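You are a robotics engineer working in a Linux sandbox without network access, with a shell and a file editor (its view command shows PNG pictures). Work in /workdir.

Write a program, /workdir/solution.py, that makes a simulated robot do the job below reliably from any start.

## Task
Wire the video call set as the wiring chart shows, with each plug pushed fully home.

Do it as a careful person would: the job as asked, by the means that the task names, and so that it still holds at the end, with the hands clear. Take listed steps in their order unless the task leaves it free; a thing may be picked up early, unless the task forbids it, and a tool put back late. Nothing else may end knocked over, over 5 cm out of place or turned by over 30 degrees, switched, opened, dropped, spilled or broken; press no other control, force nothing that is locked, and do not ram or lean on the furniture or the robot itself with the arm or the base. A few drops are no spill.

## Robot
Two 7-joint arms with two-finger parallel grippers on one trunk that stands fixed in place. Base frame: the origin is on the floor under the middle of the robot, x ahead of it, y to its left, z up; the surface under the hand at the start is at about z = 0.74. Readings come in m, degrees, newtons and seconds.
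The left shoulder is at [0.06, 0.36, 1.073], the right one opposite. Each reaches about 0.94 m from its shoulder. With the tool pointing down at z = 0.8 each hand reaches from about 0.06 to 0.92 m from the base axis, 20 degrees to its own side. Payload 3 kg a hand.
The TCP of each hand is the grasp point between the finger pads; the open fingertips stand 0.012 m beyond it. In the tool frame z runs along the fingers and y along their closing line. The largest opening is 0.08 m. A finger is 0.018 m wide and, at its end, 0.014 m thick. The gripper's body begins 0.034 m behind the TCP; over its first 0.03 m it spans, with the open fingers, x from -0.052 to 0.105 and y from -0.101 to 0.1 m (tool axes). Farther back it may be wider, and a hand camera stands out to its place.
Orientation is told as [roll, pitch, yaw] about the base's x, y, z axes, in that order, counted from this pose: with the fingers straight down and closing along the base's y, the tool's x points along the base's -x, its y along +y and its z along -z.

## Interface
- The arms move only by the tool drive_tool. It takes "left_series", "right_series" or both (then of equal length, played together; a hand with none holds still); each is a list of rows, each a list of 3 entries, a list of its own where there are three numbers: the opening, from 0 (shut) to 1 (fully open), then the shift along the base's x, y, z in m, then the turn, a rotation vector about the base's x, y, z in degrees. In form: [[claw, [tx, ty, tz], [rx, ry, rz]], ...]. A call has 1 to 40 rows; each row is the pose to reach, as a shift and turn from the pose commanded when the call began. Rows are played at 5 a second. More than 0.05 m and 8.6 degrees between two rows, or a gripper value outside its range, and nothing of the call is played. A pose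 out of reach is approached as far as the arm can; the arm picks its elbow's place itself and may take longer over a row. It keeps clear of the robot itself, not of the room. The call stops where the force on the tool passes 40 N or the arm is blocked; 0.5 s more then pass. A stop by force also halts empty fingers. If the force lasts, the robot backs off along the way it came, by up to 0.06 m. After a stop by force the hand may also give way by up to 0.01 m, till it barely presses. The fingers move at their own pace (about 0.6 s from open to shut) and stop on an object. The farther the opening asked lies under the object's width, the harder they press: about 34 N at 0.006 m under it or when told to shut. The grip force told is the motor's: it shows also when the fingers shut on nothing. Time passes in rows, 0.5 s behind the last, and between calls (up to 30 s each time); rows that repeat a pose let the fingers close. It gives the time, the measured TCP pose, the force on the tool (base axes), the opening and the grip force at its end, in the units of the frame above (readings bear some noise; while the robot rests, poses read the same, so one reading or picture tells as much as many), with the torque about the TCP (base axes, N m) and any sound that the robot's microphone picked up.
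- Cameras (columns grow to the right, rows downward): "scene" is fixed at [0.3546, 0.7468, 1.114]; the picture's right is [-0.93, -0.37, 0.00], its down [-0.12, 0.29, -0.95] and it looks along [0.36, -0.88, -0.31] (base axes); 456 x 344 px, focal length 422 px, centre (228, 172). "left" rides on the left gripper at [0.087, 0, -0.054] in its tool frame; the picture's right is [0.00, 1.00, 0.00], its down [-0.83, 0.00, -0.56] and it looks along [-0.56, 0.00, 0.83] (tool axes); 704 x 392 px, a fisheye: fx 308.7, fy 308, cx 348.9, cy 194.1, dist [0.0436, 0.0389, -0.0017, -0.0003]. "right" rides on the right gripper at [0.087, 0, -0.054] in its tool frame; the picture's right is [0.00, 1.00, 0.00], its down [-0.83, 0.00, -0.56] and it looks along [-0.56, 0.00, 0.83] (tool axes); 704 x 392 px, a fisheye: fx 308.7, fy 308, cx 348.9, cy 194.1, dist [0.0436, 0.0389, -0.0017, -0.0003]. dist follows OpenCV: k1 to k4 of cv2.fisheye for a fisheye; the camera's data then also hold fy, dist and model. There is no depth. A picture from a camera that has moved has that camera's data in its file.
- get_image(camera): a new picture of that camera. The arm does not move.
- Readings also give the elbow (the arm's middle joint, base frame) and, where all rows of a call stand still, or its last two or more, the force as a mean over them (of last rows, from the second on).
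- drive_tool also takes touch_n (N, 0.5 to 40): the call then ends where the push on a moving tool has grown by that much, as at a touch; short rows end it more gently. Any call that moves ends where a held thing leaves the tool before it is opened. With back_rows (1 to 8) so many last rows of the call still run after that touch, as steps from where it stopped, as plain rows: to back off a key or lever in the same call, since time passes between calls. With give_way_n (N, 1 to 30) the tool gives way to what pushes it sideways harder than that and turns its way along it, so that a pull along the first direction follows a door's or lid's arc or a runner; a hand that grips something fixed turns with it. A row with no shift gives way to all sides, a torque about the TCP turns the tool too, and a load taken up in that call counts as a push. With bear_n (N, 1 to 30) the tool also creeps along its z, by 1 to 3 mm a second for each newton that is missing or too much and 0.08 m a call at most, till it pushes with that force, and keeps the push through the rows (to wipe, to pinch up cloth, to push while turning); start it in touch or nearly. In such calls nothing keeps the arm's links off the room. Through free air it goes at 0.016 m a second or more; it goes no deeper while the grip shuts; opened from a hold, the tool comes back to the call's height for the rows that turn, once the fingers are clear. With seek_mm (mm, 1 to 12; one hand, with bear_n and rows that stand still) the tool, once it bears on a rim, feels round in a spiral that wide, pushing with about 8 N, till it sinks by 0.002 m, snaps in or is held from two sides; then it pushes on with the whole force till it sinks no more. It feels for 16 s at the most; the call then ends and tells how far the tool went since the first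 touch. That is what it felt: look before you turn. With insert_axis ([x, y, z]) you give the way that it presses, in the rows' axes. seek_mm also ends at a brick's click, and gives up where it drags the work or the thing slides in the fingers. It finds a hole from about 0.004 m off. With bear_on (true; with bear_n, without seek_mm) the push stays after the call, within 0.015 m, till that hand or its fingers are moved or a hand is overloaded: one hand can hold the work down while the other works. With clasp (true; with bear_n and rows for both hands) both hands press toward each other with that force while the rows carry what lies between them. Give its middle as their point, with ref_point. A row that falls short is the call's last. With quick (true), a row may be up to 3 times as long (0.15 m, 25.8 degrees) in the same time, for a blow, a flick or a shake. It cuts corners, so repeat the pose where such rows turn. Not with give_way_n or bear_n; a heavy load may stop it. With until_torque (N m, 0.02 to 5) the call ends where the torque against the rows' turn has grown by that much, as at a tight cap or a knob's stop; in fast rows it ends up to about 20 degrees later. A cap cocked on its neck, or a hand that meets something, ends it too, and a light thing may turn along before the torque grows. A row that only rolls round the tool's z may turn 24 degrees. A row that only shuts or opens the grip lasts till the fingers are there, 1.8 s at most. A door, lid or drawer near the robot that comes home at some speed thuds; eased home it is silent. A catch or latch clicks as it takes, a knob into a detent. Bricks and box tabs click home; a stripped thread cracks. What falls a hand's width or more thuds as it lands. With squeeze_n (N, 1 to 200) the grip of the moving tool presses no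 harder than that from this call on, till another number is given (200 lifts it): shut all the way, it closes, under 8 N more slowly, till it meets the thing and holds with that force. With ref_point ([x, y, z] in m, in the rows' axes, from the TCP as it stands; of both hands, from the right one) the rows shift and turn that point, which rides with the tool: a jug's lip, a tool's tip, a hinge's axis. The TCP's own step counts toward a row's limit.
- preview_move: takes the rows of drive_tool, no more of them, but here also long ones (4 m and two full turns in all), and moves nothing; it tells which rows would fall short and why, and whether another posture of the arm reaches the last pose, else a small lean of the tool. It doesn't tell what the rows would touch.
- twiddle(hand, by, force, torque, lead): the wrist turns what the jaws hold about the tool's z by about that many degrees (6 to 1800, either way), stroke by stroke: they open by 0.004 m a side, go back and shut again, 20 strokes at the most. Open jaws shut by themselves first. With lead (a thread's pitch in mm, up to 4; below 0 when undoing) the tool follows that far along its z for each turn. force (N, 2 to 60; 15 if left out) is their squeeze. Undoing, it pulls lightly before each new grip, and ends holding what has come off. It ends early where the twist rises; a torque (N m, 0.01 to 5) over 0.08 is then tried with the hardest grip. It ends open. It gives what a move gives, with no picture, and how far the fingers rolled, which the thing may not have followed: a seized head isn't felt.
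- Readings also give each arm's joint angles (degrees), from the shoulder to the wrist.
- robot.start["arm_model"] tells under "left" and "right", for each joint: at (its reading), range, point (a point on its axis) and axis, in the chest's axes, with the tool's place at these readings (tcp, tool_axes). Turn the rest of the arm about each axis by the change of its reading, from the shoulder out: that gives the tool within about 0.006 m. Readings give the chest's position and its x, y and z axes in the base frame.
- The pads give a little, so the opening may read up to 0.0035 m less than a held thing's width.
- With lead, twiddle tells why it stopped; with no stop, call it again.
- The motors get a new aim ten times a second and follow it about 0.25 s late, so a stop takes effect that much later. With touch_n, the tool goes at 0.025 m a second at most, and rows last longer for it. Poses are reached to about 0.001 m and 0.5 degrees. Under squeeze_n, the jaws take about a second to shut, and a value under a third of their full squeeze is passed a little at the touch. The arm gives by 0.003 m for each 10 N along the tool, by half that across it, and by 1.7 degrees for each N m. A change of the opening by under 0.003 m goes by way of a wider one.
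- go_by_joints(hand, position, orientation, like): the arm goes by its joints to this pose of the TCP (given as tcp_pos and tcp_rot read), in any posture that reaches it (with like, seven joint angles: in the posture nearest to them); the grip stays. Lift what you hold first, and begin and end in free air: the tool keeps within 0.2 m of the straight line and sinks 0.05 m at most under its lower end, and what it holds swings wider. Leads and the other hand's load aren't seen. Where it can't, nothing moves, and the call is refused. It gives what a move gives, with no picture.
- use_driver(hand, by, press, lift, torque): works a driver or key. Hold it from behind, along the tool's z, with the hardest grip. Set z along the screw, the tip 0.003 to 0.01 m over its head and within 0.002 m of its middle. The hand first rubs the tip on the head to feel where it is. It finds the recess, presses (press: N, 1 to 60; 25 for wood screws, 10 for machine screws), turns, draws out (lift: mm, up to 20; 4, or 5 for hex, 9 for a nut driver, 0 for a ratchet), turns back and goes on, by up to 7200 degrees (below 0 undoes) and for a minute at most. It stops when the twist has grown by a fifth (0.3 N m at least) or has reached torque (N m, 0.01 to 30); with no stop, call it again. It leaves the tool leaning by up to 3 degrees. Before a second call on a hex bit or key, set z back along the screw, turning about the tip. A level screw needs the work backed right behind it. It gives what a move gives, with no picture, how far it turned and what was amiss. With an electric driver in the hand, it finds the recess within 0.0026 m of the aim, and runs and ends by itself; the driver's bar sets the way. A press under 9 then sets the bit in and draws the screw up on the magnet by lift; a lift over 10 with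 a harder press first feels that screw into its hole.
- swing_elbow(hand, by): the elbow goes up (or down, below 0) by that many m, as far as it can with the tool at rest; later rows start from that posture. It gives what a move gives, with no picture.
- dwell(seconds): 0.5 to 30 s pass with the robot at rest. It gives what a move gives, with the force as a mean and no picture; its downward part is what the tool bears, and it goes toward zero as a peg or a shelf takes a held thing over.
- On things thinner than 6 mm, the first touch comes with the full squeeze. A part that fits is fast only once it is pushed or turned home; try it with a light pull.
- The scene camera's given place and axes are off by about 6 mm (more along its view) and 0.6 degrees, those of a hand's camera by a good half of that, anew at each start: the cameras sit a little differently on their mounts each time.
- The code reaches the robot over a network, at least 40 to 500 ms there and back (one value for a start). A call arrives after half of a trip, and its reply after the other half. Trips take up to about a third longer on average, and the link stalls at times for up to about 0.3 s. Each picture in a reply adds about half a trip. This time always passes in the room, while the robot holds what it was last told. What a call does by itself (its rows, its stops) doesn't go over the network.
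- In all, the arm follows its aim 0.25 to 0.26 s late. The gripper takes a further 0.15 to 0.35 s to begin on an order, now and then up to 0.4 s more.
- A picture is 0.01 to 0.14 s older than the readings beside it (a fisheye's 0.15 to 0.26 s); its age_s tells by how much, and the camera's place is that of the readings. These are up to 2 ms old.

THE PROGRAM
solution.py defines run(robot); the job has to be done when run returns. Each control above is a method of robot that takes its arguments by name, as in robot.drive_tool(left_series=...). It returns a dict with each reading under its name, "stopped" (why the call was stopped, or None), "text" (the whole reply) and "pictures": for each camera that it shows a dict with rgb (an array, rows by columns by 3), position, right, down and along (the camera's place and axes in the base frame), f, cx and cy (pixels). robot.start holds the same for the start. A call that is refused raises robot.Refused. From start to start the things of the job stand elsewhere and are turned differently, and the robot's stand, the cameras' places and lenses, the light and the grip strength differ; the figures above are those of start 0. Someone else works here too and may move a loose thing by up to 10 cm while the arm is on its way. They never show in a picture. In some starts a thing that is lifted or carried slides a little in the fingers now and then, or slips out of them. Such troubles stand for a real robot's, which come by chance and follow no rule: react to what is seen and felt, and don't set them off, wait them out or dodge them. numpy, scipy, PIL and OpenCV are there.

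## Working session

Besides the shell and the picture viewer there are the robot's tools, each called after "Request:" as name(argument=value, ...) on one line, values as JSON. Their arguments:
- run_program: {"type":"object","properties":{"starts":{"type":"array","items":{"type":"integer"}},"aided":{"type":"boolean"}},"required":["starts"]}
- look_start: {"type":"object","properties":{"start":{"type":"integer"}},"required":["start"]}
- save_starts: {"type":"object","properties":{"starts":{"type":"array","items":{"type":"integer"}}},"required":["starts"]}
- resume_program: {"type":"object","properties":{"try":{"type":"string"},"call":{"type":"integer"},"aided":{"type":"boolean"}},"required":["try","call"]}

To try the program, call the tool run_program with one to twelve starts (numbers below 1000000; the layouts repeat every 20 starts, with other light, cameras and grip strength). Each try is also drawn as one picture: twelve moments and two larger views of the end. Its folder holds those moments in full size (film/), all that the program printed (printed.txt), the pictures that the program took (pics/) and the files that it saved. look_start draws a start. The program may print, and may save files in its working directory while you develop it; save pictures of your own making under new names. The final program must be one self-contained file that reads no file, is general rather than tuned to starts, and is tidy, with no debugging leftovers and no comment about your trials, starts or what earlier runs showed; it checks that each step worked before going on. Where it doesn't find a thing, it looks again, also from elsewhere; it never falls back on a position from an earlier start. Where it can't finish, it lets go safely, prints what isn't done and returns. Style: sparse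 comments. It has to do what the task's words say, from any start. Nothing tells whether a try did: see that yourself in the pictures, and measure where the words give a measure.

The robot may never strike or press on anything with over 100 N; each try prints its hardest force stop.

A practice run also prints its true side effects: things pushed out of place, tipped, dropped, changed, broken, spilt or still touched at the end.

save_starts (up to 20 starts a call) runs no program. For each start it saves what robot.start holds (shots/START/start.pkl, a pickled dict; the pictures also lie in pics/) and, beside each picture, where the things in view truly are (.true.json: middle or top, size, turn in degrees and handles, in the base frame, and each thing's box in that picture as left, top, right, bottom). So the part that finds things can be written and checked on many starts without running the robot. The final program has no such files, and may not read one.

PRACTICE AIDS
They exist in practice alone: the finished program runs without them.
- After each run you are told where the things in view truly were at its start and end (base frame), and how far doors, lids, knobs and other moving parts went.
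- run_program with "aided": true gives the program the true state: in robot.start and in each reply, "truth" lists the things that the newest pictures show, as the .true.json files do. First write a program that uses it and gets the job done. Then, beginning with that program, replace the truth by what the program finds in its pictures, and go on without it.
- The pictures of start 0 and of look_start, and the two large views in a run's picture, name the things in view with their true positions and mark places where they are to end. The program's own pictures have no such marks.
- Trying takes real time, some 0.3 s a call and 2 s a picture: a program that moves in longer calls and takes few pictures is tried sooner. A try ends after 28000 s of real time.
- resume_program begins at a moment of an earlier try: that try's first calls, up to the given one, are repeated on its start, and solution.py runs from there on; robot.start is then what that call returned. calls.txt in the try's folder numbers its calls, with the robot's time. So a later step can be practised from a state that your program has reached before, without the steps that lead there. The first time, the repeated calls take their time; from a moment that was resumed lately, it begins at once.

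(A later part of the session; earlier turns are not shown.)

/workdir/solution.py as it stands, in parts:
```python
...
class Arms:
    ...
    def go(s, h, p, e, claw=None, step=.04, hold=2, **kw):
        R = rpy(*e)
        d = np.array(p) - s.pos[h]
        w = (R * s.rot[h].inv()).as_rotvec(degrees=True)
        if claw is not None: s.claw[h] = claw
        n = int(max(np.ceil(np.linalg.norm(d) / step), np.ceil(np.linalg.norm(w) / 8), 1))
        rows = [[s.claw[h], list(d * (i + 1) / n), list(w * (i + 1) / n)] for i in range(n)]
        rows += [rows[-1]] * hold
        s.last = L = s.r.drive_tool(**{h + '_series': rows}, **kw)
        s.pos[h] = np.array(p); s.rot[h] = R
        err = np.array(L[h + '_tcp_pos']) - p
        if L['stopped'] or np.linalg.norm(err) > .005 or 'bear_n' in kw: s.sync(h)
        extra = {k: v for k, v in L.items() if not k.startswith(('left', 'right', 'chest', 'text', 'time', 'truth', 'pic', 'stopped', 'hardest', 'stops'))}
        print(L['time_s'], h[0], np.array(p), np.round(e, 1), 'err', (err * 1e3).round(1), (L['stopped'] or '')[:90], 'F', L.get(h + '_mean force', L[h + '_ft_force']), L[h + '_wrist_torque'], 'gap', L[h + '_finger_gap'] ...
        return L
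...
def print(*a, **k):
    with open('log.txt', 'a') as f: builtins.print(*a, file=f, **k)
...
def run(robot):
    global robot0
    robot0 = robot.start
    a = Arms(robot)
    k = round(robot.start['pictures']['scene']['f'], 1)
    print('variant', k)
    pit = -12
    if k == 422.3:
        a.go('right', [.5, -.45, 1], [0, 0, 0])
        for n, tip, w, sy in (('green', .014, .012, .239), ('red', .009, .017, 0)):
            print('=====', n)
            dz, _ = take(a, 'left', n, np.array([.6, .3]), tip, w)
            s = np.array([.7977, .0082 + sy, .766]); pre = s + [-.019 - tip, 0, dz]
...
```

View /workdir/v/a.png

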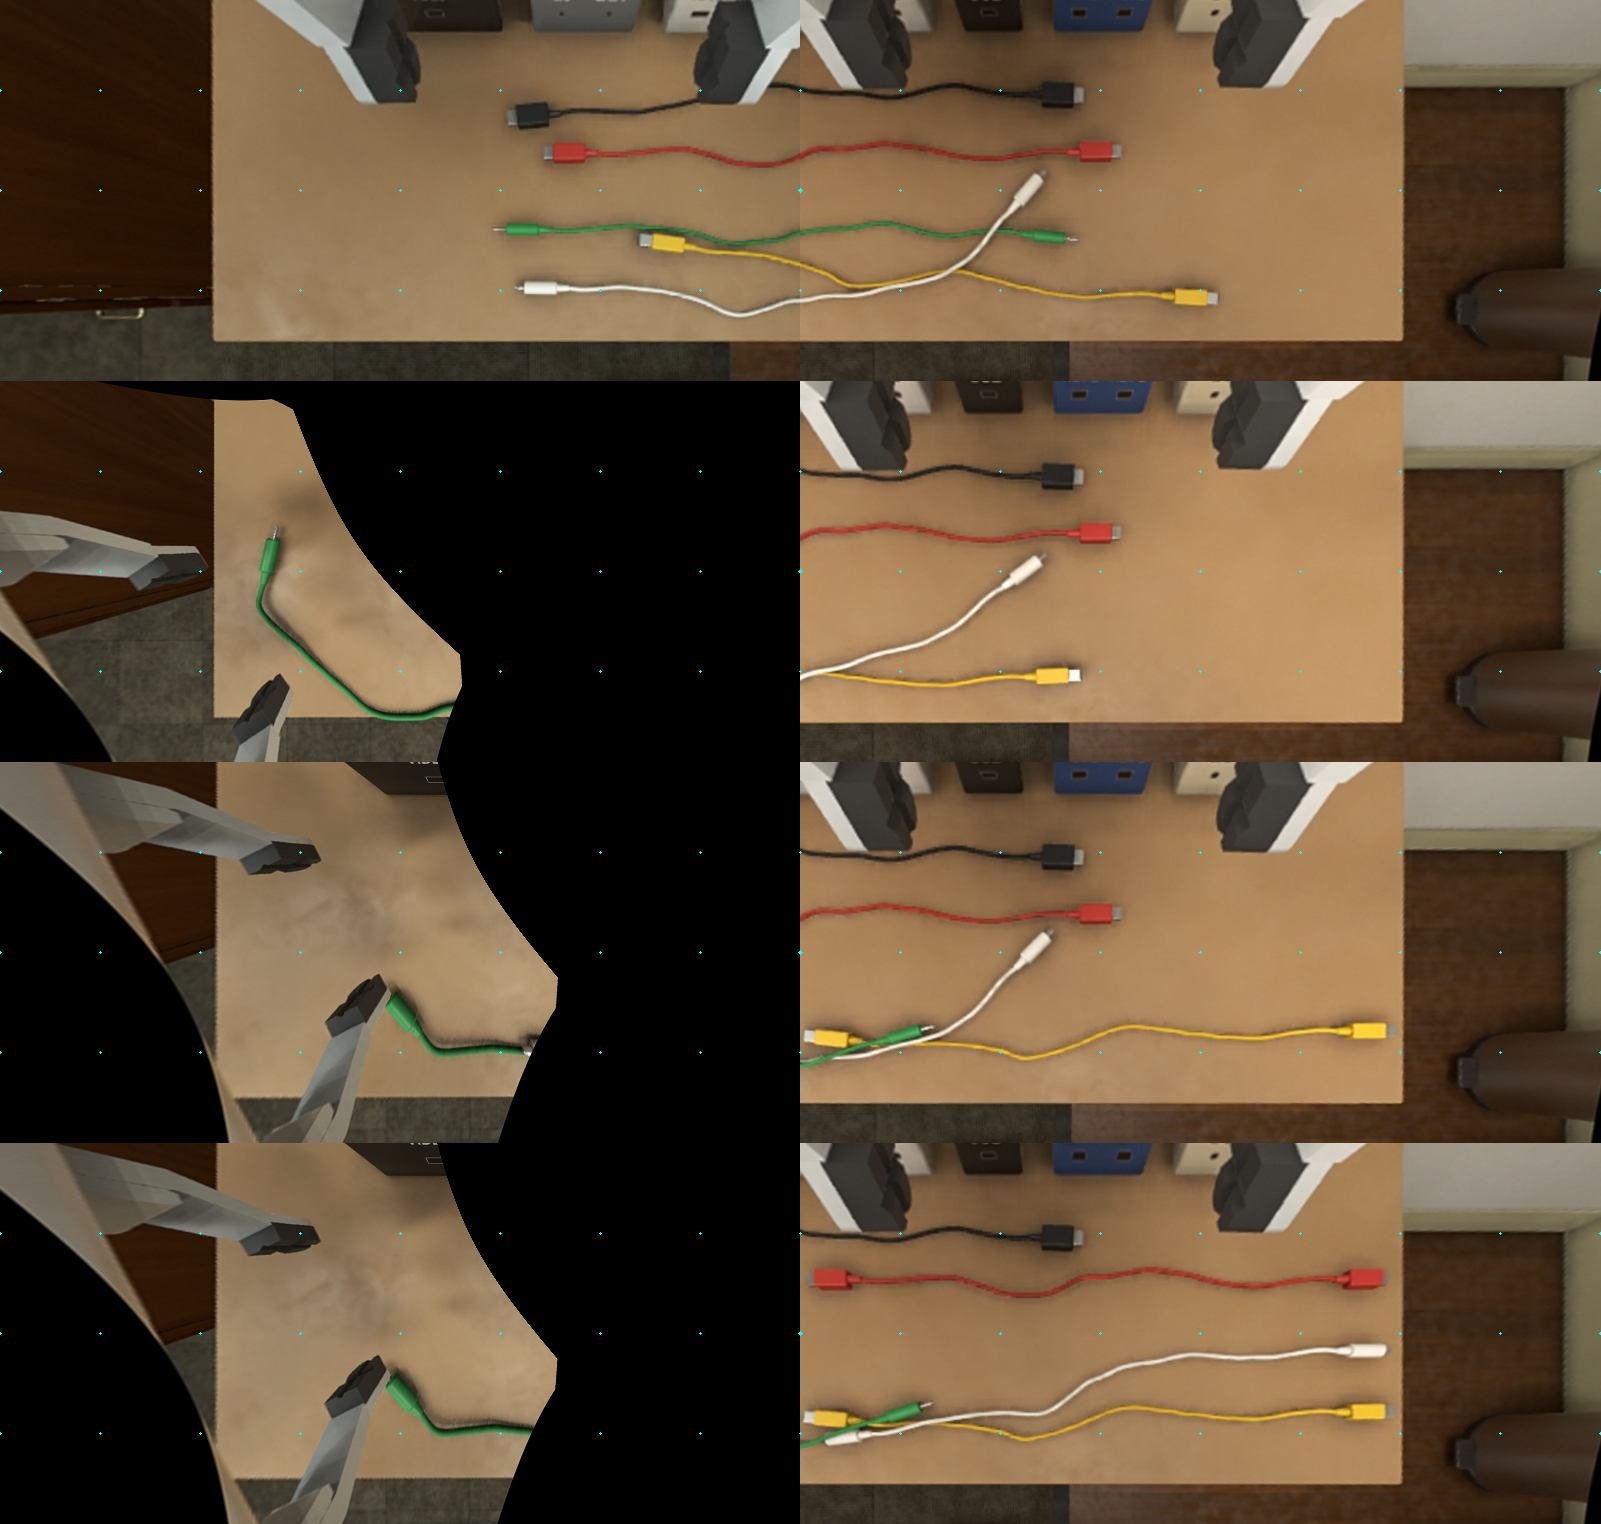

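```bash
cd /workdir
mkdir -p src; cat > src/a_base.py <<'EOF'
"""Wire the video call set as its wiring chart shows.

Work is done in the bench frame: origin on the table under the hub's middle socket,
x into the devices, y to the left, z up. Angles of a hand are (yaw, roll, pitch) in degrees.
"""
from collections import Counter, namedtuple

import cv2
import numpy as np
from scipy import ndimage
from scipy.optimize import least_squares
from scipy.spatial.transform import Rotation

# Lead: its socket on the hub, its socket on the other device.
CHART = {
    "black": ("hub VIDEO", "monitor VIDEO"),
    "green": ("hub SOUND", "speakerphone IN"),
    "red": ("hub USB 2", "camera USB"),
    "yellow": ("hub NET", "router NET 1"),
    "white": ("hub DC", "power DC"),
}
COLOURS = list(CHART)

Socket = namedtuple("Socket", "y width height round shade")
SOCKETS = {
    "monitor VIDEO": Socket(0.357, 0.0150, 0.0055, False, 0.15),
    "speakerphone IN": Socket(0.239, 0.0044, 0.0044, True, 0.45),
    "speakerphone OUT": Socket(0.195, 0.0044, 0.0044, True, 0.45),
    "hub VIDEO": Socket(0.110, 0.0150, 0.0055, False, 1.0),
    "hub MIC": Socket(0.072, 0.0044, 0.0044, True, 1.0),
    "hub SOUND": Socket(0.036, 0.0044, 0.0044, True, 1.0),
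    "hub USB 1": Socket(0.0, 0.0130, 0.0055, False, 1.0),
    "hub USB 2": Socket(-0.036, 0.0130, 0.0055, False, 1.0),
    "hub NET": Socket(-0.072, 0.0127, 0.0090, False, 1.0),
    "hub DC": Socket(-0.108, 0.0064, 0.0064, True, 1.0),
    "camera USB": Socket(-0.193, 0.0130, 0.0055, False, 0.15),
    "router NET 1": Socket(-0.277, 0.0127, 0.0090, False, 0.3),
    "router NET 2": Socket(-0.319, 0.0127, 0.0090, False, 0.3),
    "power DC": Socket(-0.403, 0.0064, 0.0064, True, 0.9),
}
SOCKET_Z = 0.026
TABLE_Z = 0.74

# Solids behind the front faces as (least x, least y, greatest y, height).
OBSTACLES = np.array([
    (0.0, -0.433, 0.422, 0.052),      # cases
    (0.022, -0.220, -0.166, 0.125),   # conference camera's head
    (0.052, 0.245, 0.470, 0.240),     # screen
    (0.060, -0.335, -0.260, 0.175),   # aerials
    (0.110, -0.400, 0.400, 0.320),    # chart
])

Shape = namedtuple("Shape", "width height round tip tip_width")
SHAPES = {
    "black": Shape(0.021, 0.012, False, 0.009, 0.014),
    "green": Shape(0.012, 0.012, True, 0.014, 0.0035),
    "red": Shape(0.017, 0.012, False, 0.009, 0.012),
    "yellow": Shape(0.015, 0.013, False, 0.013, 0.0117),
    "white": Shape(0.013, 0.013, True, 0.010, 0.0055),
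}
BODY, BOOT, CABLE, LEAD = 0.032, 0.012, 0.0046, 0.47

OPENING = 0.08
TOOL_DOWN = np.diag([-1.0, 1.0, -1.0])
CAMERA_PLACE = np.array([0.087, 0.0, -0.054])
CAMERA_AXES = np.array([[0, 1, 0], [-0.8268, 0, -0.5625], [-0.5625, 0, 0.8268]])


class Setback(Exception):
    """A step did not work and has to be planned anew."""


def turn(angles):
    return Rotation.from_euler("ZXY", angles, degrees=True).as_matrix()


def angles_of(matrix, near_yaw=0.0):
    angles = Rotation.from_matrix(matrix).as_euler("ZXY", degrees=True)
    angles[0] = near_yaw + wrap(angles[0] - near_yaw)
    return angles


def wrap(degrees):
    return (degrees + 180) % 360 - 180


def heading(yaw):
    return np.array([np.cos(np.radians(yaw)), np.sin(np.radians(yaw)), 0.0])


def at_height(point, z):
    return np.array([point[0], point[1], z])


def lattice(*axes):
    return np.stack(np.meshgrid(*axes, indexing="ij"), -1)


def span(half, step):
    count = int(round(half / step))
    return np.arange(-count, count + 1) * step


class Bench:
    """Where the devices, their sockets and the table's edges are."""

    def __init__(self):
        self.origin = np.array([0.0, 0.0, TABLE_Z])
        self.yaw = 0.0
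        self.sockets = {name: np.array([0.0, s.y, SOCKET_Z]) for name, s in SOCKETS.items()}
        self.front = self.left = self.right = None

    @property
    def axes(self):
        return turn([self.yaw, 0, 0])


class View:
    """A hand camera's picture with the tool's pose at that time."""

    def __init__(self, hand, picture):
        self.hand = hand
        self.rgb = picture["rgb"].astype(np.float32)
        self.focal = np.array([picture["f"], picture["fy"]])
        self.centre = np.array([picture["cx"], picture["cy"]])
        self.bend = np.r_[np.asarray(picture["dist"])[::-1], 1.0]
        self.tool = hand.base_pose()
        self.place()

    def place(self):
        bench, mount = self.hand.bench, self.hand.mount
        self.tcp = (self.tool[0] - bench.origin) @ bench.axes
        self.turn = bench.axes.T @ self.tool[1]
        axes = CAMERA_AXES @ (self.turn @ TOOL_DOWN).T
        self.eye = self.tcp + self.turn @ TOOL_DOWN @ CAMERA_PLACE + mount[:3] @ axes
        self.axes = Rotation.from_rotvec(mount[3:]).as_matrix() @ axes

    def project(self, points):
        local = (np.asarray(points) - self.eye) @ self.axes.T
        radius = np.hypot(local[..., 0], local[..., 1]) + 1e-12
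        angle = np.arctan2(radius, local[..., 2])
        scale = angle * np.polyval(self.bend, angle ** 2) / radius
        return self.centre + self.focal * local[..., :2] * scale[..., None]

    def on_table(self, pixels):
        flat = (np.asarray(pixels, float) - self.centre) / self.focal
        bent = angle = np.linalg.norm(flat, axis=-1, keepdims=True) + 1e-12
        for _ in range(10):
            angle = bent / np.polyval(self.bend, angle ** 2)
        rays = np.concatenate([flat * np.sin(angle) / bent, np.cos(angle)], -1) @ self.axes
        return self.eye - rays * self.eye[2] / np.minimum(rays[..., 2:], -1e-3)

    def sample(self, points):
        pixels = self.project(points).astype(np.float32)
        return cv2.remap(self.rgb, pixels, None, cv2.INTER_CUBIC).clip(0, 255)

    def shows(self, points, margin=0.002):
        """Which points lie in the picture and are not behind the hand's own fingers."""
        pixels = self.project(points)
        size = np.array(self.rgb.shape[1::-1])
        seen = ((pixels > 4) & (pixels < size - 5)).all(-1)
        seen &= np.linalg.norm(pixels - self.centre, axis=-1) < 0.49 * size[0]
        tool = self.turn @ TOOL_DOWN
        eye = (self.eye - self.tcp) @ tool
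        rays = (np.asarray(points) - self.eye) @ tool
        for x in (0.0095, 0.003, -0.003, -0.0095):
            share = (x - eye[0]) / np.minimum(rays[..., 0], -1e-6)
            out = abs(eye[1] + share * rays[..., 1]) - self.tool[2] / 2
            z = eye[2] + share * rays[..., 2]
            thick = np.interp(z, [-0.022, -0.005], [0.027, 0.015]) + margin
            finger = (out > -margin) & (out < thick) & (z < 0.012 + margin)
            seen &= (share > 1) | ~(finger | (z < -0.03))
        return seen


class Hand:
    """One arm, moved in the bench frame."""

    def __init__(self, rig, name, side):
        self.rig, self.bench, self.name, self.side = rig, rig.bench, name, side
        self.mount = np.zeros(6)
        self.opening = OPENING
        self.yaw = 0.0
        self.aim = self.base_pose()[:2]

    def read(self, what):
        return np.array(self.rig.reply[f"{self.name}_{what}"], float)

    def base_pose(self):
        matrix = Rotation.from_euler("xyz", self.read("tcp_rot"), degrees=True).as_matrix()
        return self.read("tcp_pos"), matrix, self.gap

    @property
    def gap(self):
        return float(self.read("finger_gap"))

    @property
    def place(self):
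        return (self.read("tcp_pos") - self.bench.origin) @ self.bench.axes

    @property
    def angles(self):
        return angles_of(self.bench.axes.T @ self.base_pose()[1], self.yaw)

    def path(self, waypoints, step, twist=7.5):
        """Base-frame poses, one a row, from the commanded pose through the waypoints."""
        axes = self.bench.axes
        last = np.r_[(self.aim[0] - self.bench.origin) @ axes, angles_of(axes.T @ self.aim[1], self.yaw)]
        poses = []
        for place, angles in waypoints:
            change = np.r_[place, angles] - last
            count = max(np.linalg.norm(change[:3]) / step, abs(change[3:]).sum() / twist, 1)
            for share in np.linspace(0, 1, int(np.ceil(count)) + 1)[1:]:
                pose = last + share * change
                poses.append((self.bench.origin + axes @ pose[:3], axes @ turn(pose[3:]), pose[3]))
            last = last + change
        return poses

    def rows(self, poses):
        claw = float(np.clip(self.opening / OPENING, 0, 1))
        return [[claw, (place - self.aim[0]).tolist(),
                 Rotation.from_matrix(matrix @ self.aim[1].T).as_rotvec(degrees=True).tolist()]
                for place, matrix, _ in poses]

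    def follow(self, poses, interrupted):
        """Keep track of the commanded pose after a call; tell whether its end was reached."""
        place, matrix, _ = self.base_pose()
        misses = [np.linalg.norm(place - p) + 0.1 * np.linalg.norm(matrix - m) for p, m, _ in poses]
        self.yaw = poses[int(np.argmin(misses))][2]
        goal, goal_matrix, _ = poses[-1]
        share = 1.0 if interrupted or misses[-1] > 0.006 else 0.4
        error = Rotation.from_matrix(matrix @ goal_matrix.T).as_rotvec()
        self.aim = (goal + share * (place - goal), Rotation.from_rotvec(share * error).as_matrix() @ goal_matrix)
        return misses[-1] < 0.012

    def reaches(self, *waypoints):
        rows = self.rows(self.path(waypoints, 0.2, 45))
        return "short" not in self.rig.robot.preview_move(**{self.name + "_series": rows})["text"]

    def move(self, *waypoints, **options):
        return self.rig.drive({self: waypoints}, **options)

    def settle(self, place, angles, within=0.0006):
        for _ in range(3):
            if abs(self.place - place).max() < within:
                break
            self.move((place, angles))

    def grip(self, opening):
        self.opening = opening
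        self.rig.play({self: [(*self.aim, self.yaw)] * 3})

    def look(self):
        return View(self, self.rig.robot.get_image(camera=self.name)["pictures"][self.name])


class Rig:
    """The robot's two hands and its latest readings."""

    def __init__(self, robot):
        self.robot, self.reply = robot, robot.start
        self.bench = Bench()
        self.heard = Counter()
        self.left, self.right = self.hands = Hand(self, "left", 1), Hand(self, "right", -1)

    def other(self, hand):
        return self.right if hand is self.left else self.left

    def note(self, reply):
        self.reply = reply
        for sound in ("snap", "pop"):
            self.heard[sound] += str(reply.get("heard", "")).count(sound)

    def play(self, paths, **options):
        series = {hand.name + "_series": hand.rows(poses) for hand, poses in paths.items()}
        self.note(self.robot.drive_tool(**series, **options))
        stopped = bool(self.reply["stopped"])
        reached = [hand.follow(poses, stopped or "bear_n" in options) for hand, poses in paths.items()]
        return all(reached) and not stopped

    def drive(self, waypoints, step=0.04, **options):
        """Move hands through their waypoints; tell whether they got to the end."""
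        paths = {hand: hand.path(points, step) for hand, points in waypoints.items()}
        count = max(map(len, paths.values())) + 1
        paths = {hand: poses + poses[-1:] * (count - len(poses)) for hand, poses in paths.items()}
        size = int(np.ceil(count / np.ceil(count / 22)))
        return all(self.play({hand: poses[i:i + size] for hand, poses in paths.items()}, **options)
                   for i in range(0, count, size))
EOF
cat > src/b_calib.py <<'EOF'


def router_foot(view):
    """The middle of the blue router's lower front edge, if it is in view."""
    red, green, blue = np.moveaxis(cv2.GaussianBlur(view.rgb, (0, 0), 1), -1, 0)
    labels, count = ndimage.label((blue > 1.5 * red + 5) & (blue > 1.15 * green))
    sizes = np.bincount(labels.ravel())[1:]
    for label in np.argsort(-sizes)[:min(count, 4)]:
        points = view.on_table(np.argwhere(labels == label + 1)[:, ::-1])
        near = np.percentile(points[:, 0], 1)
        edge = points[points[:, 0] < near + 0.015, 1]
        if sizes[label] > 300 and 0.4 < near < 1.0 and 0.06 < np.ptp(edge) < 0.13:
            return np.array([near, (edge.min() + edge.max()) / 2, 0.0])
    return None


def socket_pattern(socket, points):
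    y, z = points[..., 1], points[..., 2]
    outside = np.maximum(abs(y) - socket.width / 2, abs(z) - socket.height / 2)
    if socket.round:
        outside = np.hypot(y, z) - socket.width / 2
    shade = np.interp(outside, [-0.0001, 0.0001, 0.0006, 0.0008], [0.1, 0.5, 0.5, socket.shade])
    return shade.astype(np.float32)


def face_patch(half_y, half_z, step):
    return lattice([0.0], span(half_y, step), span(half_z, step))[0]


def align_with_hub(view, bench):
    """Shift and turn the bench frame onto the hub's row of sockets."""
    strip = face_patch(0.125, 0.008, 0.001)
    pattern = np.min([socket_pattern(s, strip - [0, s.y, 0])
                      for name, s in SOCKETS.items() if name.startswith("hub")], axis=0)
    pattern = cv2.GaussianBlur(pattern, (0, 0), 1.0)
    patch = face_patch(0.19, 0.028, 0.001)
    best = (0.6, None, None)
    for yaw in span(10, 2):
        for depth in span(0.05, 0.003):
            points = patch @ turn([yaw, 0, 0]).T + [depth, 0, SOCKET_Z]
            scores = cv2.matchTemplate(view.sample(points).mean(2), pattern, cv2.TM_CCOEFF_NORMED)
            i, j = np.unravel_index(scores.argmax(), scores.shape)
            if scores[i, j] > best[0]:
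                best = (scores[i, j], yaw, points[i + len(pattern) // 2, j + pattern.shape[1] // 2])
    if best[1] is None:
        return False
    bench.origin = bench.origin + bench.axes @ (best[2] - [0, 0, SOCKET_Z])
    bench.yaw += best[1]
    return True


def socket_pixel(view, name, place, reach):
    """Where the socket shows in the view, searched within reach of its supposed place."""
    sight = place - view.eye
    distance = np.linalg.norm(sight)
    if distance > 0.3 or sight[0] < 0.55 * distance or not view.shows(place, 0.005):
        return None
    socket, step = SOCKETS[name], 0.0002
    half = np.array([socket.width, socket.height]) / 2 + 0.003
    pattern = cv2.GaussianBlur(socket_pattern(socket, face_patch(*half, step)), (0, 0), 2)
    image = view.sample(place + face_patch(*(half + reach), step)).mean(2)
    scores = cv2.matchTemplate(image, pattern, cv2.TM_CCOEFF_NORMED)
    peak = np.array(np.unravel_index(scores.argmax(), scores.shape))
    shift = (peak - (np.array(scores.shape) - 1) / 2) * step
    if scores.max() < 0.65 or abs(shift).max() > reach - 2 * step:
        return None
    return view.project(place + np.r_[0.0, shift])


def adjust(rig, views, reach):
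    """Fit both camera mounts, the bench frame and each device's place to the sockets seen."""
    bench = rig.bench
    devices = sorted({name.split()[0] for name in SOCKETS} - {"hub"})
    sightings = []
    for view in views:
        view.place()
        found = {name: socket_pixel(view, name, place, reach) for name, place in bench.sockets.items()}
        found = {name: pixel for name, pixel in found.items() if pixel is not None}
        if found:
            sightings.append((view, found))

    def misfit(x):
        rig.left.mount, rig.right.mount = x[:6].copy(), x[6:12].copy()
        bench.origin, bench.yaw = x[12:15].copy(), np.degrees(x[15])
        shifts = dict(zip(devices, x[16:].reshape(-1, 2)), hub=(0, 0))
        for name, socket in SOCKETS.items():
            dx, dy = shifts[name.split()[0]]
            bench.sockets[name] = np.array([dx, socket.y + dy, SOCKET_Z])
        errors = []
        for view, found in sightings:
            view.place()
            errors.append((view.project([bench.sockets[n] for n in found]) - list(found.values())).ravel())
        return np.concatenate(errors + [x[:12] * 25, x[16:] * 300])

    start = np.r_[rig.left.mount, rig.right.mount, bench.origin, np.radians(bench.yaw), np.zeros(2 * len(devices))]
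    fit = least_squares(misfit, start, loss="soft_l1", f_scale=0.4, x_scale=0.001, max_nfev=60)
    error = np.median(abs(misfit(fit.x)))
    return error, Counter(name for _, found in sightings for name in found)


def find_devices(rig):
    views = [View(hand, rig.robot.start["pictures"][hand.name]) for hand in rig.hands[::-1]]
    for x, y in ((0.52, 0.25), (0.62, 0.35), (0.42, 0.35), (0.52, 0.45), (None, None)):
        for view in views:
            foot = router_foot(view)
            if foot is not None:
                middle = (SOCKETS["router NET 1"].y + SOCKETS["router NET 2"].y) / 2
                rig.bench.origin = rig.bench.origin + foot - [0, middle, 0]
                return
        if x is None:
            raise Setback("the devices were not found")
        rig.drive({hand: [([x, hand.side * y, 0.36], [0, 0, 0])] for hand in rig.hands})
        views = [hand.look() for hand in rig.hands[::-1]]


def rest_pose(hand):
    return [-0.2, hand.side * 0.45, 0.28], [0, 0, 0]


def calibrate(rig):
    """Find the sockets and, from several views of them, how the cameras sit on the hands."""
    find_devices(rig)
    views = []
    for hand in rig.hands:
        side = hand.side
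        rig.drive({rig.other(hand): [rest_pose(rig.other(hand))],
                   hand: [([-0.19, side * 0.15, 0.2], [0, 0, -15])]})
        for x, y in ((-0.14, 0.03), (-0.17, 0.08), (-0.17, -0.03)):
            hand.move(([x, side * y, 0.11], [0, 0, -32]))
            view = hand.look()
            if views or align_with_hub(view, rig.bench):
                views.append(view)
                break
        else:
            raise Setback("the hub's sockets were not found")
        poses = [([-0.11, -0.04 * side, 0.11], [28 * side, -15 * side, -27]),
                 ([-0.08, 0.03 * side, 0.17], [0, 0, -8]),
                 ([-0.07, 0.04 * side, 0.11], [0, 0, -42]),
                 ([-0.11, 0.08 * side, 0.11], [-35 * side, 15 * side, -27]),
                 ([-0.08, 0.24 * side, 0.10], [0, 0, -32]),
                 ([-0.08, 0.35 * side, 0.10], [0, 0, -32])]
        for pose in poses:
            hand.move(pose)
            views.append(hand.look())
    adjust(rig, views, 0.012)
    for shift in (0.03, -0.03, None):
        error, counts = adjust(rig, views, 0.004)
        missing = [name for pair in CHART.values() for name in pair if not counts[name]]
        if not missing and error < 0.8:
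            return
        if shift is None:
            raise Setback("the sockets could not be measured")
        for name in missing:
            hand = rig.left if SOCKETS[name].y > 0 else rig.right
            hand.move(([-0.07, SOCKETS[name].y + shift, 0.08], [0, 0, -32]))
            views.append(hand.look())
        adjust(rig, views, 0.012)
EOF
cat > src/dev.py <<'EOF'


import pickle as _pickle, time as _time
np.set_printoptions(precision=4, suppress=True, linewidth=220)
_D = {'n': 0, 'calls': 0, 'truth': [], 't0': _time.time()}
def log(*a):
    with open('log.txt', 'a') as f: print(*a, file=f)
_look = Hand.look
def _look2(self):
    r = self.rig.robot.get_image(camera=self.name)
    v = View(self, r['pictures'][self.name])
    _D['n'] += 1; v.n = _D['n']; v.truth = _D['truth'] = r.get('truth', [])
    p = dict(r['pictures'][self.name]); p['rgb'] = cv2.imencode('.png', p['rgb'])[1]
    _pickle.dump(dict(name=self.name, pic=p, tool=v.tool, mount=self.mount, bench=dict(vars(self.bench)), truth=v.truth), open('view%03d.pkl' % v.n, 'wb'))
    log('  . view', v.n, self.name)
    return v
Hand.look = _look2
_play = Rig.play
def _play2(self, paths, **o):
    ok = _play(self, paths, **o); L = self.reply
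    extra = {k: v for k, v in L.items() if not k.startswith(('left_', 'right_', 'left joints', 'right joints', 'chest', 'text', 'time', 'truth', 'pic', 'stopped', 'hardest', 'stops'))}
    for h, poses in paths.items():
        log('  .', L['time_s'], h.name[0], h.place, h.angles.round(1), 'err', ((h.read('tcp_pos') - poses[-1][0]) * 1e3).round(1), 'F', L[h.name + '_ft_force'], 'gap', h.gap, 'J', np.round(L[h.name + '_joint angles']).astype(int), o or '', '' if ok else 'NOTOK', (L['stopped'] or '')[:110], extra or '')
    return ok
Rig.play = _play2
_adjust = adjust
def adjust(rig, views, reach):
    r = _adjust(rig, views, reach)
    log('adjust', round(r[0], 3), rig.bench.origin, round(rig.bench.yaw, 3), 'mounts', rig.left.mount, rig.right.mount, 'counts', [r[1][n] for n in SOCKETS], 'maxshift', max(abs(p[:2] - [0, SOCKETS[n].y]).max() for n, p in rig.bench.sockets.items()).round(4))
    return r
EOF
cat src/a_base.py src/b_calib.py src/dev.py > solution.py; cat >> solution.py <<'EOF'
def run(robot):
    rig = Rig(robot)
    calibrate(rig)
    rig.drive({h: [([-.13, h.side * .27, .28], [0, 0, 20])] for h in rig.hands})
    T = {}
    for h in rig.hands:
        for t in h.look().truth:
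            if 'plug' in t['name']: T[tuple(t['centre'])] = t
    for h in rig.hands:
        rig.drive({rig.other(h): [rest_pose(rig.other(h))]})
        for t in T.values():
            p = (np.array(t['centre']) - rig.bench.origin); yaw = wrap(t['yaw'] + 90)
            if yaw * h.side < 0: continue
            h.opening = .08
            h.move(([min(p[0] + .01, -.05), p[1], .12], [0, 0, 0])); h.look()
            if p[0] < -.09 and t['name'][0] in 'wbg' + 'ry'[h.side > 0]:
                h.opening = .05
                h.move((p + [0, 0, .114], [yaw, 0, -12]), (p + [0, 0, .055] + .005 * heading(yaw), [yaw, 0, -12])); h.look()
                h.move((p + [0, 0, .114], [0, 0, 0]))
EOF
```

```text
(no output)
```

Request:
run_program(starts=[1,4,5,6,8,15,16,18], aided=true)

```text
start 1: the program ran to its end; ended at 149 s after 73 calls; force stops 0; side effects: none; picture: runs/007_start1/film.png
truly, at the start (base frame, m): black lead middle [0.658, 0.163, 0.743]; black plug middle [0.663, -0.098, 0.746], turned -179.0 degrees; black plug middle [0.652, 0.425, 0.746], turned 1.0 degrees; green lead middle [0.584, 0.097, 0.743]; green plug middle [0.581, -0.167, 0.746], turned 179.0 degrees; green plug middle [0.588, 0.361, 0.746], turned -1.0 degrees; red lead middle [0.73, -0.209, 0.743]; red plug middle [0.72, 0.052, 0.746], turned 2.0 degrees; red plug middle [0.739, -0.471, 0.746], turned -178.0 degrees; yellow lead middle [0.609, -0.1, 0.743]; yellow plug middle [0.647, 0.161, 0.746], turned -8.0 degrees; yellow plug middle [0.57, -0.36, 0.746], turned 172.0 degrees; white lead middle [0.54, -0.005, 0.743]; white plug middle [0.528, 0.256, 0.746], turned 2.0 degrees; white plug middle [0.551, -0.267, 0.746], turned -178.0 degrees
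truly, at the end (base frame, m): black lead middle [0.658, 0.163, 0.743]; black plug middle [0.663, -0.098, 0.746], turned -179.0 degrees; black plug middle [0.652, 0.425, 0.746], turned 1.0 degrees; green lead middle [0.584, 0.097, 0.743]; green plug middle [0.581, -0.167, 0.746], turned 179.0 degrees; green plug middle [0.588, 0.361, 0.746], turned -1.0 degrees; red lead middle [0.73, -0.209, 0.743]; red plug middle [0.72, 0.052, 0.746], turned 2.0 degrees; red plug middle [0.739, -0.471, 0.746], turned -178.0 degrees; yellow lead middle [0.609, -0.1, 0.743]; yellow plug middle [0.647, 0.161, 0.746], turned -8.0 degrees; yellow plug middle [0.57, -0.36, 0.746], turned 172.0 degrees; white lead middle [0.54, -0.005, 0.743]; white plug middle [0.528, 0.256, 0.746], turned 2.0 degrees; white plug middle [0.551, -0.267, 0.746], turned -178.0 degrees

start 4: the program ran to its end; ended at 106 s after 67 calls; force stops 0; side effects: none; picture: runs/007_start4/film.png
truly, at the start (base frame, m): black lead middle [0.712, 0.124, 0.743]; black plug middle [0.708, -0.137, 0.746], turned 180.0 degrees; black plug middle [0.715, 0.386, 0.746], turned -1.0 degrees; green lead middle [0.66, 0.048, 0.743]; green plug middle [0.704, -0.209, 0.746], turned -162.0 degrees; green plug middle [0.649, 0.311, 0.746], turned 5.0 degrees; red lead middle [0.671, -0.068, 0.744]; red plug middle [0.616, 0.188, 0.746], turned 10.0 degrees; red plug middle [0.725, -0.323, 0.746], turned -167.0 degrees; yellow lead middle [0.6, -0.204, 0.744]; yellow plug middle [0.508, 0.038, 0.747], turned 28.0 degrees; yellow plug middle [0.618, -0.462, 0.746], turned 177.0 degrees; white lead middle [0.578, -0.124, 0.743]; white plug middle [0.578, 0.138, 0.746], turned 0.0 degrees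; white plug middle [0.58, -0.386, 0.746], turned -180.0 degrees
truly, at the end (base frame, m): black lead middle [0.712, 0.124, 0.743]; black plug middle [0.708, -0.137, 0.746], turned 180.0 degrees; black plug middle [0.715, 0.386, 0.746], turned -1.0 degrees; green lead middle [0.66, 0.048, 0.743]; green plug middle [0.704, -0.209, 0.746], turned -162.0 degrees; green plug middle [0.649, 0.311, 0.746], turned 5.0 degrees; red lead middle [0.671, -0.068, 0.744]; red plug middle [0.616, 0.188, 0.746], turned 10.0 degrees; red plug middle [0.725, -0.323, 0.746], turned -167.0 degrees; yellow lead middle [0.6, -0.204, 0.744]; yellow plug middle [0.508, 0.038, 0.747], turned 28.0 degrees; yellow plug middle [0.618, -0.462, 0.746], turned 177.0 degrees; white lead middle [0.578, -0.124, 0.743]; white plug middle [0.578, 0.138, 0.746], turned 0.0 degrees; white plug middle [0.58, -0.386, 0.746], turned -180.0 degrees

start 5: the program ran to its end; ended at 129 s after 67 calls; force stops 0; side effects: none; picture: runs/007_start5/film.png
truly, at the start (base frame, m): black lead middle [0.71, 0.012, 0.743]; black plug middle [0.768, -0.231, 0.75], turned -144.0 degrees; black plug middle [0.702, 0.27, 0.746], turned 9.0 degrees; green lead middle [0.729, 0.161, 0.743]; green plug middle [0.754, -0.102, 0.746], turned -175.0 degrees; green plug middle [0.706, 0.424, 0.746], turned 5.0 degrees; red lead middle [0.737, -0.167, 0.745]; red plug middle [0.663, 0.078, 0.746], turned 25.0 degrees; red plug middle [0.752, -0.423, 0.746], turned -174.0 degrees; yellow lead middle [0.699, -0.229, 0.744]; yellow plug middle [0.76, 0.027, 0.747], turned -17.0 degrees; yellow plug middle [0.638, -0.485, 0.746], turned 167.0 degrees; white lead middle [0.526, -0.109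, 0.743]; white plug middle [0.52, 0.152, 0.746], turned 1.0 degrees; white plug middle [0.531, -0.371, 0.746], turned -179.0 degrees
truly, at the end (base frame, m): black lead middle [0.71, 0.012, 0.743]; black plug middle [0.768, -0.231, 0.75], turned -144.0 degrees; black plug middle [0.702, 0.27, 0.746], turned 9.0 degrees; green lead middle [0.729, 0.161, 0.743]; green plug middle [0.754, -0.102, 0.746], turned -175.0 degrees; green plug middle [0.706, 0.424, 0.746], turned 5.0 degrees; red lead middle [0.737, -0.167, 0.745]; red plug middle [0.663, 0.078, 0.746], turned 25.0 degrees; red plug middle [0.752, -0.423, 0.746], turned -174.0 degrees; yellow lead middle [0.699, -0.229, 0.744]; yellow plug middle [0.76, 0.027, 0.747], turned -17.0 degrees; yellow plug middle [0.638, -0.485, 0.746], turned 167.0 degrees; white lead middle [0.526, -0.109, 0.743]; white plug middle [0.52, 0.152, 0.746], turned 1.0 degrees; white plug middle [0.531, -0.371, 0.746], turned -179.0 degrees

start 6: the program crashed; ended at 11 s after 7 calls; force stops 0; side effects: none; picture: runs/007_start6/film.png
truly, at the start (base frame, m): black lead middle [0.662, -0.101, 0.743]; black plug middle [0.714, -0.358, 0.746], turned -168.0 degrees; black plug middle [0.621, 0.157, 0.746], turned 6.0 degrees; green lead middle [0.596, 0.024, 0.743]; green plug middle [0.572, -0.239, 0.746], turned 176.0 degrees; green plug middle [0.62, 0.287, 0.746], turned -5.0 degrees; red lead middle [0.579, -0.109, 0.745]; red plug middle [0.558, 0.146, 0.746], turned -10.0 degrees; red plug middle [0.648, -0.359, 0.746], turned -166.0 degrees; yellow lead middle [0.615, -0.231, 0.745]; yellow plug middle [0.651, 0.024, 0.748], turned -18.0 degrees; yellow plug middle [0.601, -0.491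, 0.746], turned 173.0 degrees; white lead middle [0.472, -0.153, 0.743]; white plug middle [0.468, 0.108, 0.746], turned 1.0 degrees; white plug middle [0.476, -0.415, 0.746], turned -179.0 degrees
truly, at the end (base frame, m): black lead middle [0.662, -0.101, 0.743]; black plug middle [0.714, -0.358, 0.746], turned -168.0 degrees; black plug middle [0.621, 0.157, 0.746], turned 6.0 degrees; green lead middle [0.596, 0.024, 0.743]; green plug middle [0.572, -0.239, 0.746], turned 176.0 degrees; red lead middle [0.579, -0.109, 0.745]; red plug middle [0.558, 0.146, 0.746], turned -10.0 degrees; red plug middle [0.648, -0.359, 0.746], turned -166.0 degrees; yellow lead middle [0.615, -0.231, 0.745]; yellow plug middle [0.651, 0.024, 0.748], turned -18.0 degrees; yellow plug middle [0.601, -0.491, 0.746], turned 173.0 degrees; white lead middle [0.472, -0.153, 0.743]; white plug middle [0.468, 0.108, 0.746], turned 1.0 degrees; white plug middle [0.476, -0.415, 0.746], turned -179.0 degrees; wiring chart middle [0.982, -0.024, 0.896], turned -95.0 degrees
Traceback (most recent call last):
  File "solution.py", line 478, in run
    calibrate(rig)
    ~~~~~~~~~^^^^^
  File "solution.py", line 423, in calibrate
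    raise Setback("the hub's sockets were not found")
<run_path>.Setback: the hub's sockets were not found

start 8: the program ran to its end; ended at 108 s after 67 calls; force stops 0; side effects: none; picture: runs/007_start8/film.png
truly, at the start (base frame, m): black lead middle [0.65, 0.029, 0.743]; black plug middle [0.646, -0.231, 0.746], turned -179.0 degrees; black plug middle [0.65, 0.289, 0.746], turned 2.0 degrees; green lead middle [0.634, 0.162, 0.744]; green plug middle [0.687, -0.094, 0.746], turned -163.0 degrees; green plug middle [0.617, 0.426, 0.746], turned 3.0 degrees; red lead middle [0.55, -0.094, 0.744]; red plug middle [0.575, 0.166, 0.746], turned -5.0 degrees; red plug middle [0.513, -0.353, 0.746], turned 168.0 degrees; yellow lead middle [0.512, -0.206, 0.743]; yellow plug middle [0.474, 0.055, 0.746], turned 8.0 degrees; yellow plug middle [0.549, -0.467, 0.746], turned -172.0 degrees; white lead middle [0.462, 0.034, 0.743]; white plug middle [0.459, 0.295, 0.746], turned 1.0 degrees; white plug middle [0.464, -0.228, 0.746], turned -179.0 degrees
truly, at the end (base frame, m): black lead middle [0.65, 0.029, 0.743]; black plug middle [0.646, -0.231, 0.746], turned -179.0 degrees; black plug middle [0.65, 0.289, 0.746], turned 2.0 degrees; green lead middle [0.634, 0.162, 0.744]; green plug middle [0.687, -0.094, 0.746], turned -163.0 degrees; green plug middle [0.617, 0.426, 0.746], turned 3.0 degrees; red lead middle [0.55, -0.094, 0.744]; red plug middle [0.575, 0.166, 0.746], turned -5.0 degrees; red plug middle [0.513, -0.353, 0.746], turned 168.0 degrees; yellow lead middle [0.512, -0.206, 0.743]; yellow plug middle [0.474, 0.055, 0.746], turned 8.0 degrees; yellow plug middle [0.549, -0.467, 0.746], turned -172.0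 degrees; white lead middle [0.462, 0.034, 0.743]; white plug middle [0.459, 0.295, 0.746], turned 1.0 degrees; white plug middle [0.464, -0.228, 0.746], turned -179.0 degrees

start 15: the program ran to its end; ended at 112 s after 70 calls; force stops 0; side effects: none; picture: runs/007_start15/film.png
truly, at the start (base frame, m): black lead middle [0.643, 0.08, 0.743]; black plug middle [0.62, -0.18, 0.746], turned 172.0 degrees; black plug middle [0.654, 0.342, 0.746], turned -2.0 degrees; green lead middle [0.516, 0.158, 0.743]; green plug middle [0.532, -0.105, 0.746], turned -175.0 degrees; green plug middle [0.501, 0.421, 0.746], turned 2.0 degrees; red lead middle [0.648, -0.072, 0.743]; red plug middle [0.67, 0.188, 0.746], turned -5.0 degrees; red plug middle [0.625, -0.334, 0.746], turned 173.0 degrees; yellow lead middle [0.493, 0.018, 0.743]; yellow plug middle [0.476, 0.28, 0.746], turned 10.0 degrees; yellow plug middle [0.491, -0.245, 0.746], turned 180.0 degrees; white lead middle [0.467, 0.006, 0.744]; white plug middle [0.429, 0.255, 0.746], turned -5.0 degrees; white plug middle [0.537, -0.242, 0.746], turned -171.0 degrees; wiring chart middle [0.943, 0.116, 0.896], turned -85.0 degrees
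truly, at the end (base frame, m): black lead middle [0.643, 0.08, 0.743]; black plug middle [0.62, -0.18, 0.746], turned 172.0 degrees; black plug middle [0.654, 0.342, 0.746], turned -2.0 degrees; green lead middle [0.516, 0.158, 0.743]; green plug middle [0.532, -0.105, 0.746], turned -175.0 degrees; green plug middle [0.501, 0.421, 0.746], turned 2.0 degrees; red lead middle [0.648, -0.072, 0.743]; red plug middle [0.67, 0.188, 0.746], turned -5.0 degrees; red plug middle [0.625, -0.334, 0.746], turned 173.0 degrees; yellow lead middle [0.493, 0.018, 0.743]; yellow plug middle [0.476, 0.28, 0.746], turned 10.0 degrees; yellow plug middle [0.491, -0.245, 0.746], turned 180.0 degrees; white lead middle [0.467, 0.006, 0.744]; white plug middle [0.429, 0.255, 0.746], turned -5.0 degrees; white plug middle [0.537, -0.242, 0.746], turned -171.0 degrees

start 16: the program crashed; ended at 9 s after 7 calls; force stops 0; side effects: none; picture: runs/007_start16/film.png
truly, at the start (base frame, m): black lead middle [0.728, 0.034, 0.743]; black plug middle [0.72, -0.227, 0.746], turned 178.0 degrees; black plug middle [0.736, 0.295, 0.746], turned -2.0 degrees; green lead middle [0.605, 0.043, 0.743]; green plug middle [0.637, -0.218, 0.746], turned -171.0 degrees; green plug middle [0.556, 0.3, 0.746], turned 10.0 degrees; red lead middle [0.699, -0.232, 0.743]; red plug middle [0.679, 0.029, 0.746], turned 4.0 degrees; red plug middle [0.718, -0.493, 0.746], turned -176.0 degrees; yellow lead middle [0.564, -0.175, 0.743]; yellow plug middle [0.596, 0.084, 0.747], turned -16.0 degrees; yellow plug middle [0.551, -0.437, 0.746], turned 174.0 degrees; white lead middle [0.586, 0.023, 0.745]; white plug middle [0.614, 0.282, 0.746], turned -3.0 degrees; white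 plug middle [0.548, -0.236, 0.747], turned 169.0 degrees
truly, at the end (base frame, m): black lead middle [0.728, 0.034, 0.743]; black plug middle [0.72, -0.227, 0.746], turned 178.0 degrees; black plug middle [0.736, 0.295, 0.746], turned -2.0 degrees; green lead middle [0.605, 0.043, 0.743]; green plug middle [0.637, -0.218, 0.746], turned -171.0 degrees; green plug middle [0.556, 0.3, 0.746], turned 10.0 degrees; red lead middle [0.699, -0.232, 0.743]; red plug middle [0.679, 0.029, 0.746], turned 4.0 degrees; red plug middle [0.718, -0.493, 0.746], turned -176.0 degrees; yellow lead middle [0.564, -0.175, 0.743]; yellow plug middle [0.596, 0.084, 0.747], turned -16.0 degrees; yellow plug middle [0.551, -0.437, 0.746], turned 174.0 degrees; white lead middle [0.586, 0.023, 0.745]; white plug middle [0.614, 0.282, 0.746], turned -3.0 degrees; white plug middle [0.548, -0.236, 0.747], turned 169.0 degrees; wiring chart middle [1.036, -0.104, 0.896], turned -90.0 degrees
Traceback (most recent call last):
  File "solution.py", line 478, in run
    calibrate(rig)
    ~~~~~~~~~^^^^^
  File "solution.py", line 423, in calibrate
    raise Setback("the hub's sockets were not found")
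<run_path>.Setback: the hub's sockets were not found

start 18: the program ran to its end; ended at 120 s after 70 calls; force stops 0; side effects: none; picture: runs/007_start18/film.png
truly, at the start (base frame, m): black lead middle [0.656, 0.147, 0.743]; black plug middle [0.668, -0.114, 0.746], turned -177.0 degrees; black plug middle [0.643, 0.409, 0.746], turned 3.0 degrees; green lead middle [0.579, 0.14, 0.743]; green plug middle [0.552, -0.122, 0.746], turned 174.0 degrees; green plug middle [0.606, 0.403, 0.746], turned -6.0 degrees; red lead middle [0.601, -0.024, 0.744]; red plug middle [0.577, 0.237, 0.746], turned 7.0 degrees; red plug middle [0.616, -0.285, 0.746], turned -177.0 degrees; yellow lead middle [0.501, -0.004, 0.743]; yellow plug middle [0.474, 0.258, 0.746], turned 6.0 degrees; yellow plug middle [0.527, -0.266, 0.746], turned -174.0 degrees; white lead middle [0.427, -0.074, 0.743]; white plug middle [0.426, 0.187, 0.746], turned 0.0 degrees; white plug middle [0.427, -0.336, 0.746], turned -180.0 degrees
truly, at the end (base frame, m): black lead middle [0.656, 0.147, 0.743]; black plug middle [0.668, -0.114, 0.746], turned -177.0 degrees; black plug middle [0.643, 0.409, 0.746], turned 3.0 degrees; green lead middle [0.579, 0.14, 0.743]; green plug middle [0.552, -0.122, 0.746], turned 174.0 degrees; green plug middle [0.606, 0.403, 0.746], turned -6.0 degrees; red lead middle [0.601, -0.024, 0.744]; red plug middle [0.577, 0.237, 0.746], turned 7.0 degrees; red plug middle [0.616, -0.285, 0.746], turned -177.0 degrees; yellow lead middle [0.501, -0.004, 0.743]; yellow plug middle [0.474, 0.258, 0.746], turned 6.0 degrees; yellow plug middle [0.527, -0.266, 0.746], turned -174.0 degrees; white lead middle [0.427, -0.074, 0.743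]; white plug middle [0.426, 0.187, 0.746], turned 0.0 degrees; white plug middle [0.427, -0.336, 0.746], turned -180.0 degrees
```

```bash
cd /workdir; ls -lt --time-style=full-iso runs/007*/printed.txt | cut -c28-; for d in runs/007*; do grep adjust $d/log.txt | tail -1; grep 'NOTOK\|lean' $d/log.txt | cut -c1-250; done
```

```text
1 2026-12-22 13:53:21.846339589 +0000 runs/007_start16/printed.txt
0 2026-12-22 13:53:07.285298706 +0000 runs/007_start5/printed.txt
0 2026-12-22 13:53:06.546340276 +0000 runs/007_start4/printed.txt
0 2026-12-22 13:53:05.369855784 +0000 runs/007_start1/printed.txt
1 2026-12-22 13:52:58.026340659 +0000 runs/007_start6/printed.txt
0 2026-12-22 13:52:40.282403124 +0000 runs/007_start8/printed.txt
0 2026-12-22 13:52:39.873237083 +0000 runs/007_start15/printed.txt
0 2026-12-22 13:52:39.810341477 +0000 runs/007_start18/printed.txt
adjust 0.109 [0.7481 0.0081 0.7392] -0.037 mounts [0.0063 0.0018 0.0059 0.0005 0.0023 0.0089] [ 0.001  -0.0012 -0.0018  0.0067 -0.0024  0.0048] counts [2, 5, 7, 9, 10, 11, 10, 11, 11, 10, 6, 4, 2, 2] maxshift 0.0004
adjust 0.128 [0.6977 0.1079 0.7402] 0.015 mounts [-0.0015 -0.0002  0.0008 -0.0029  0.004  -0.0015] [-0.001   0.0028 -0.0006 -0.0018 -0.0024  0.0011] counts [2, 5, 7, 9, 11, 11, 10, 11, 10, 9, 6, 4, 2, 2] maxshift 0.0007
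adjust 0.17 [0.6972 0.0582 0.7403] 0.081 mounts [-0.0012  0.0006 -0.0024  0.0015 -0.0012  0.001 ] [-0.0001  0.0023  0.0027  0.0037  0.0018  0.0009] counts [2, 5, 6, 9, 11, 11, 10, 11, 11, 9, 8, 4, 2, 2] maxshift 0.0004
adjust 0.06 [0.7472 0.008  0.7402] 0.012 mounts [-0.0022 -0.0012 -0.0043 -0.001   0.0043 -0.0012] [-0.0009 -0.0008  0.0013  0.0009 -0.0044 -0.0046] counts [2, 5, 6, 9, 11, 11, 10, 11, 10, 9, 7, 5, 2, 2] maxshift 0.0004
adjust 0.127 [ 0.7971 -0.042   0.7402] -0.009 mounts [ 0.0001 -0.0004  0.0018  0.0039 -0.0041 -0.0019] [ 0.0003 -0.001   0.0068 -0.0009 -0.0073  0.0027] counts [2, 5, 7, 9, 11, 11, 10, 11, 11, 10, 8, 5, 2, 2] maxshift 0.0003
adjust 0.153 [ 0.6974 -0.042   0.7402] -0.036 mounts [ 0.0007 -0.0048 -0.0037 -0.0021  0.0026  0.005 ] [ 0.0009 -0.0032  0.0009 -0.     -0.0029  0.011 ] counts [2, 5, 7, 10, 11, 11, 10, 11, 10, 10, 8, 5, 2, 2] maxshift 0.0005
```

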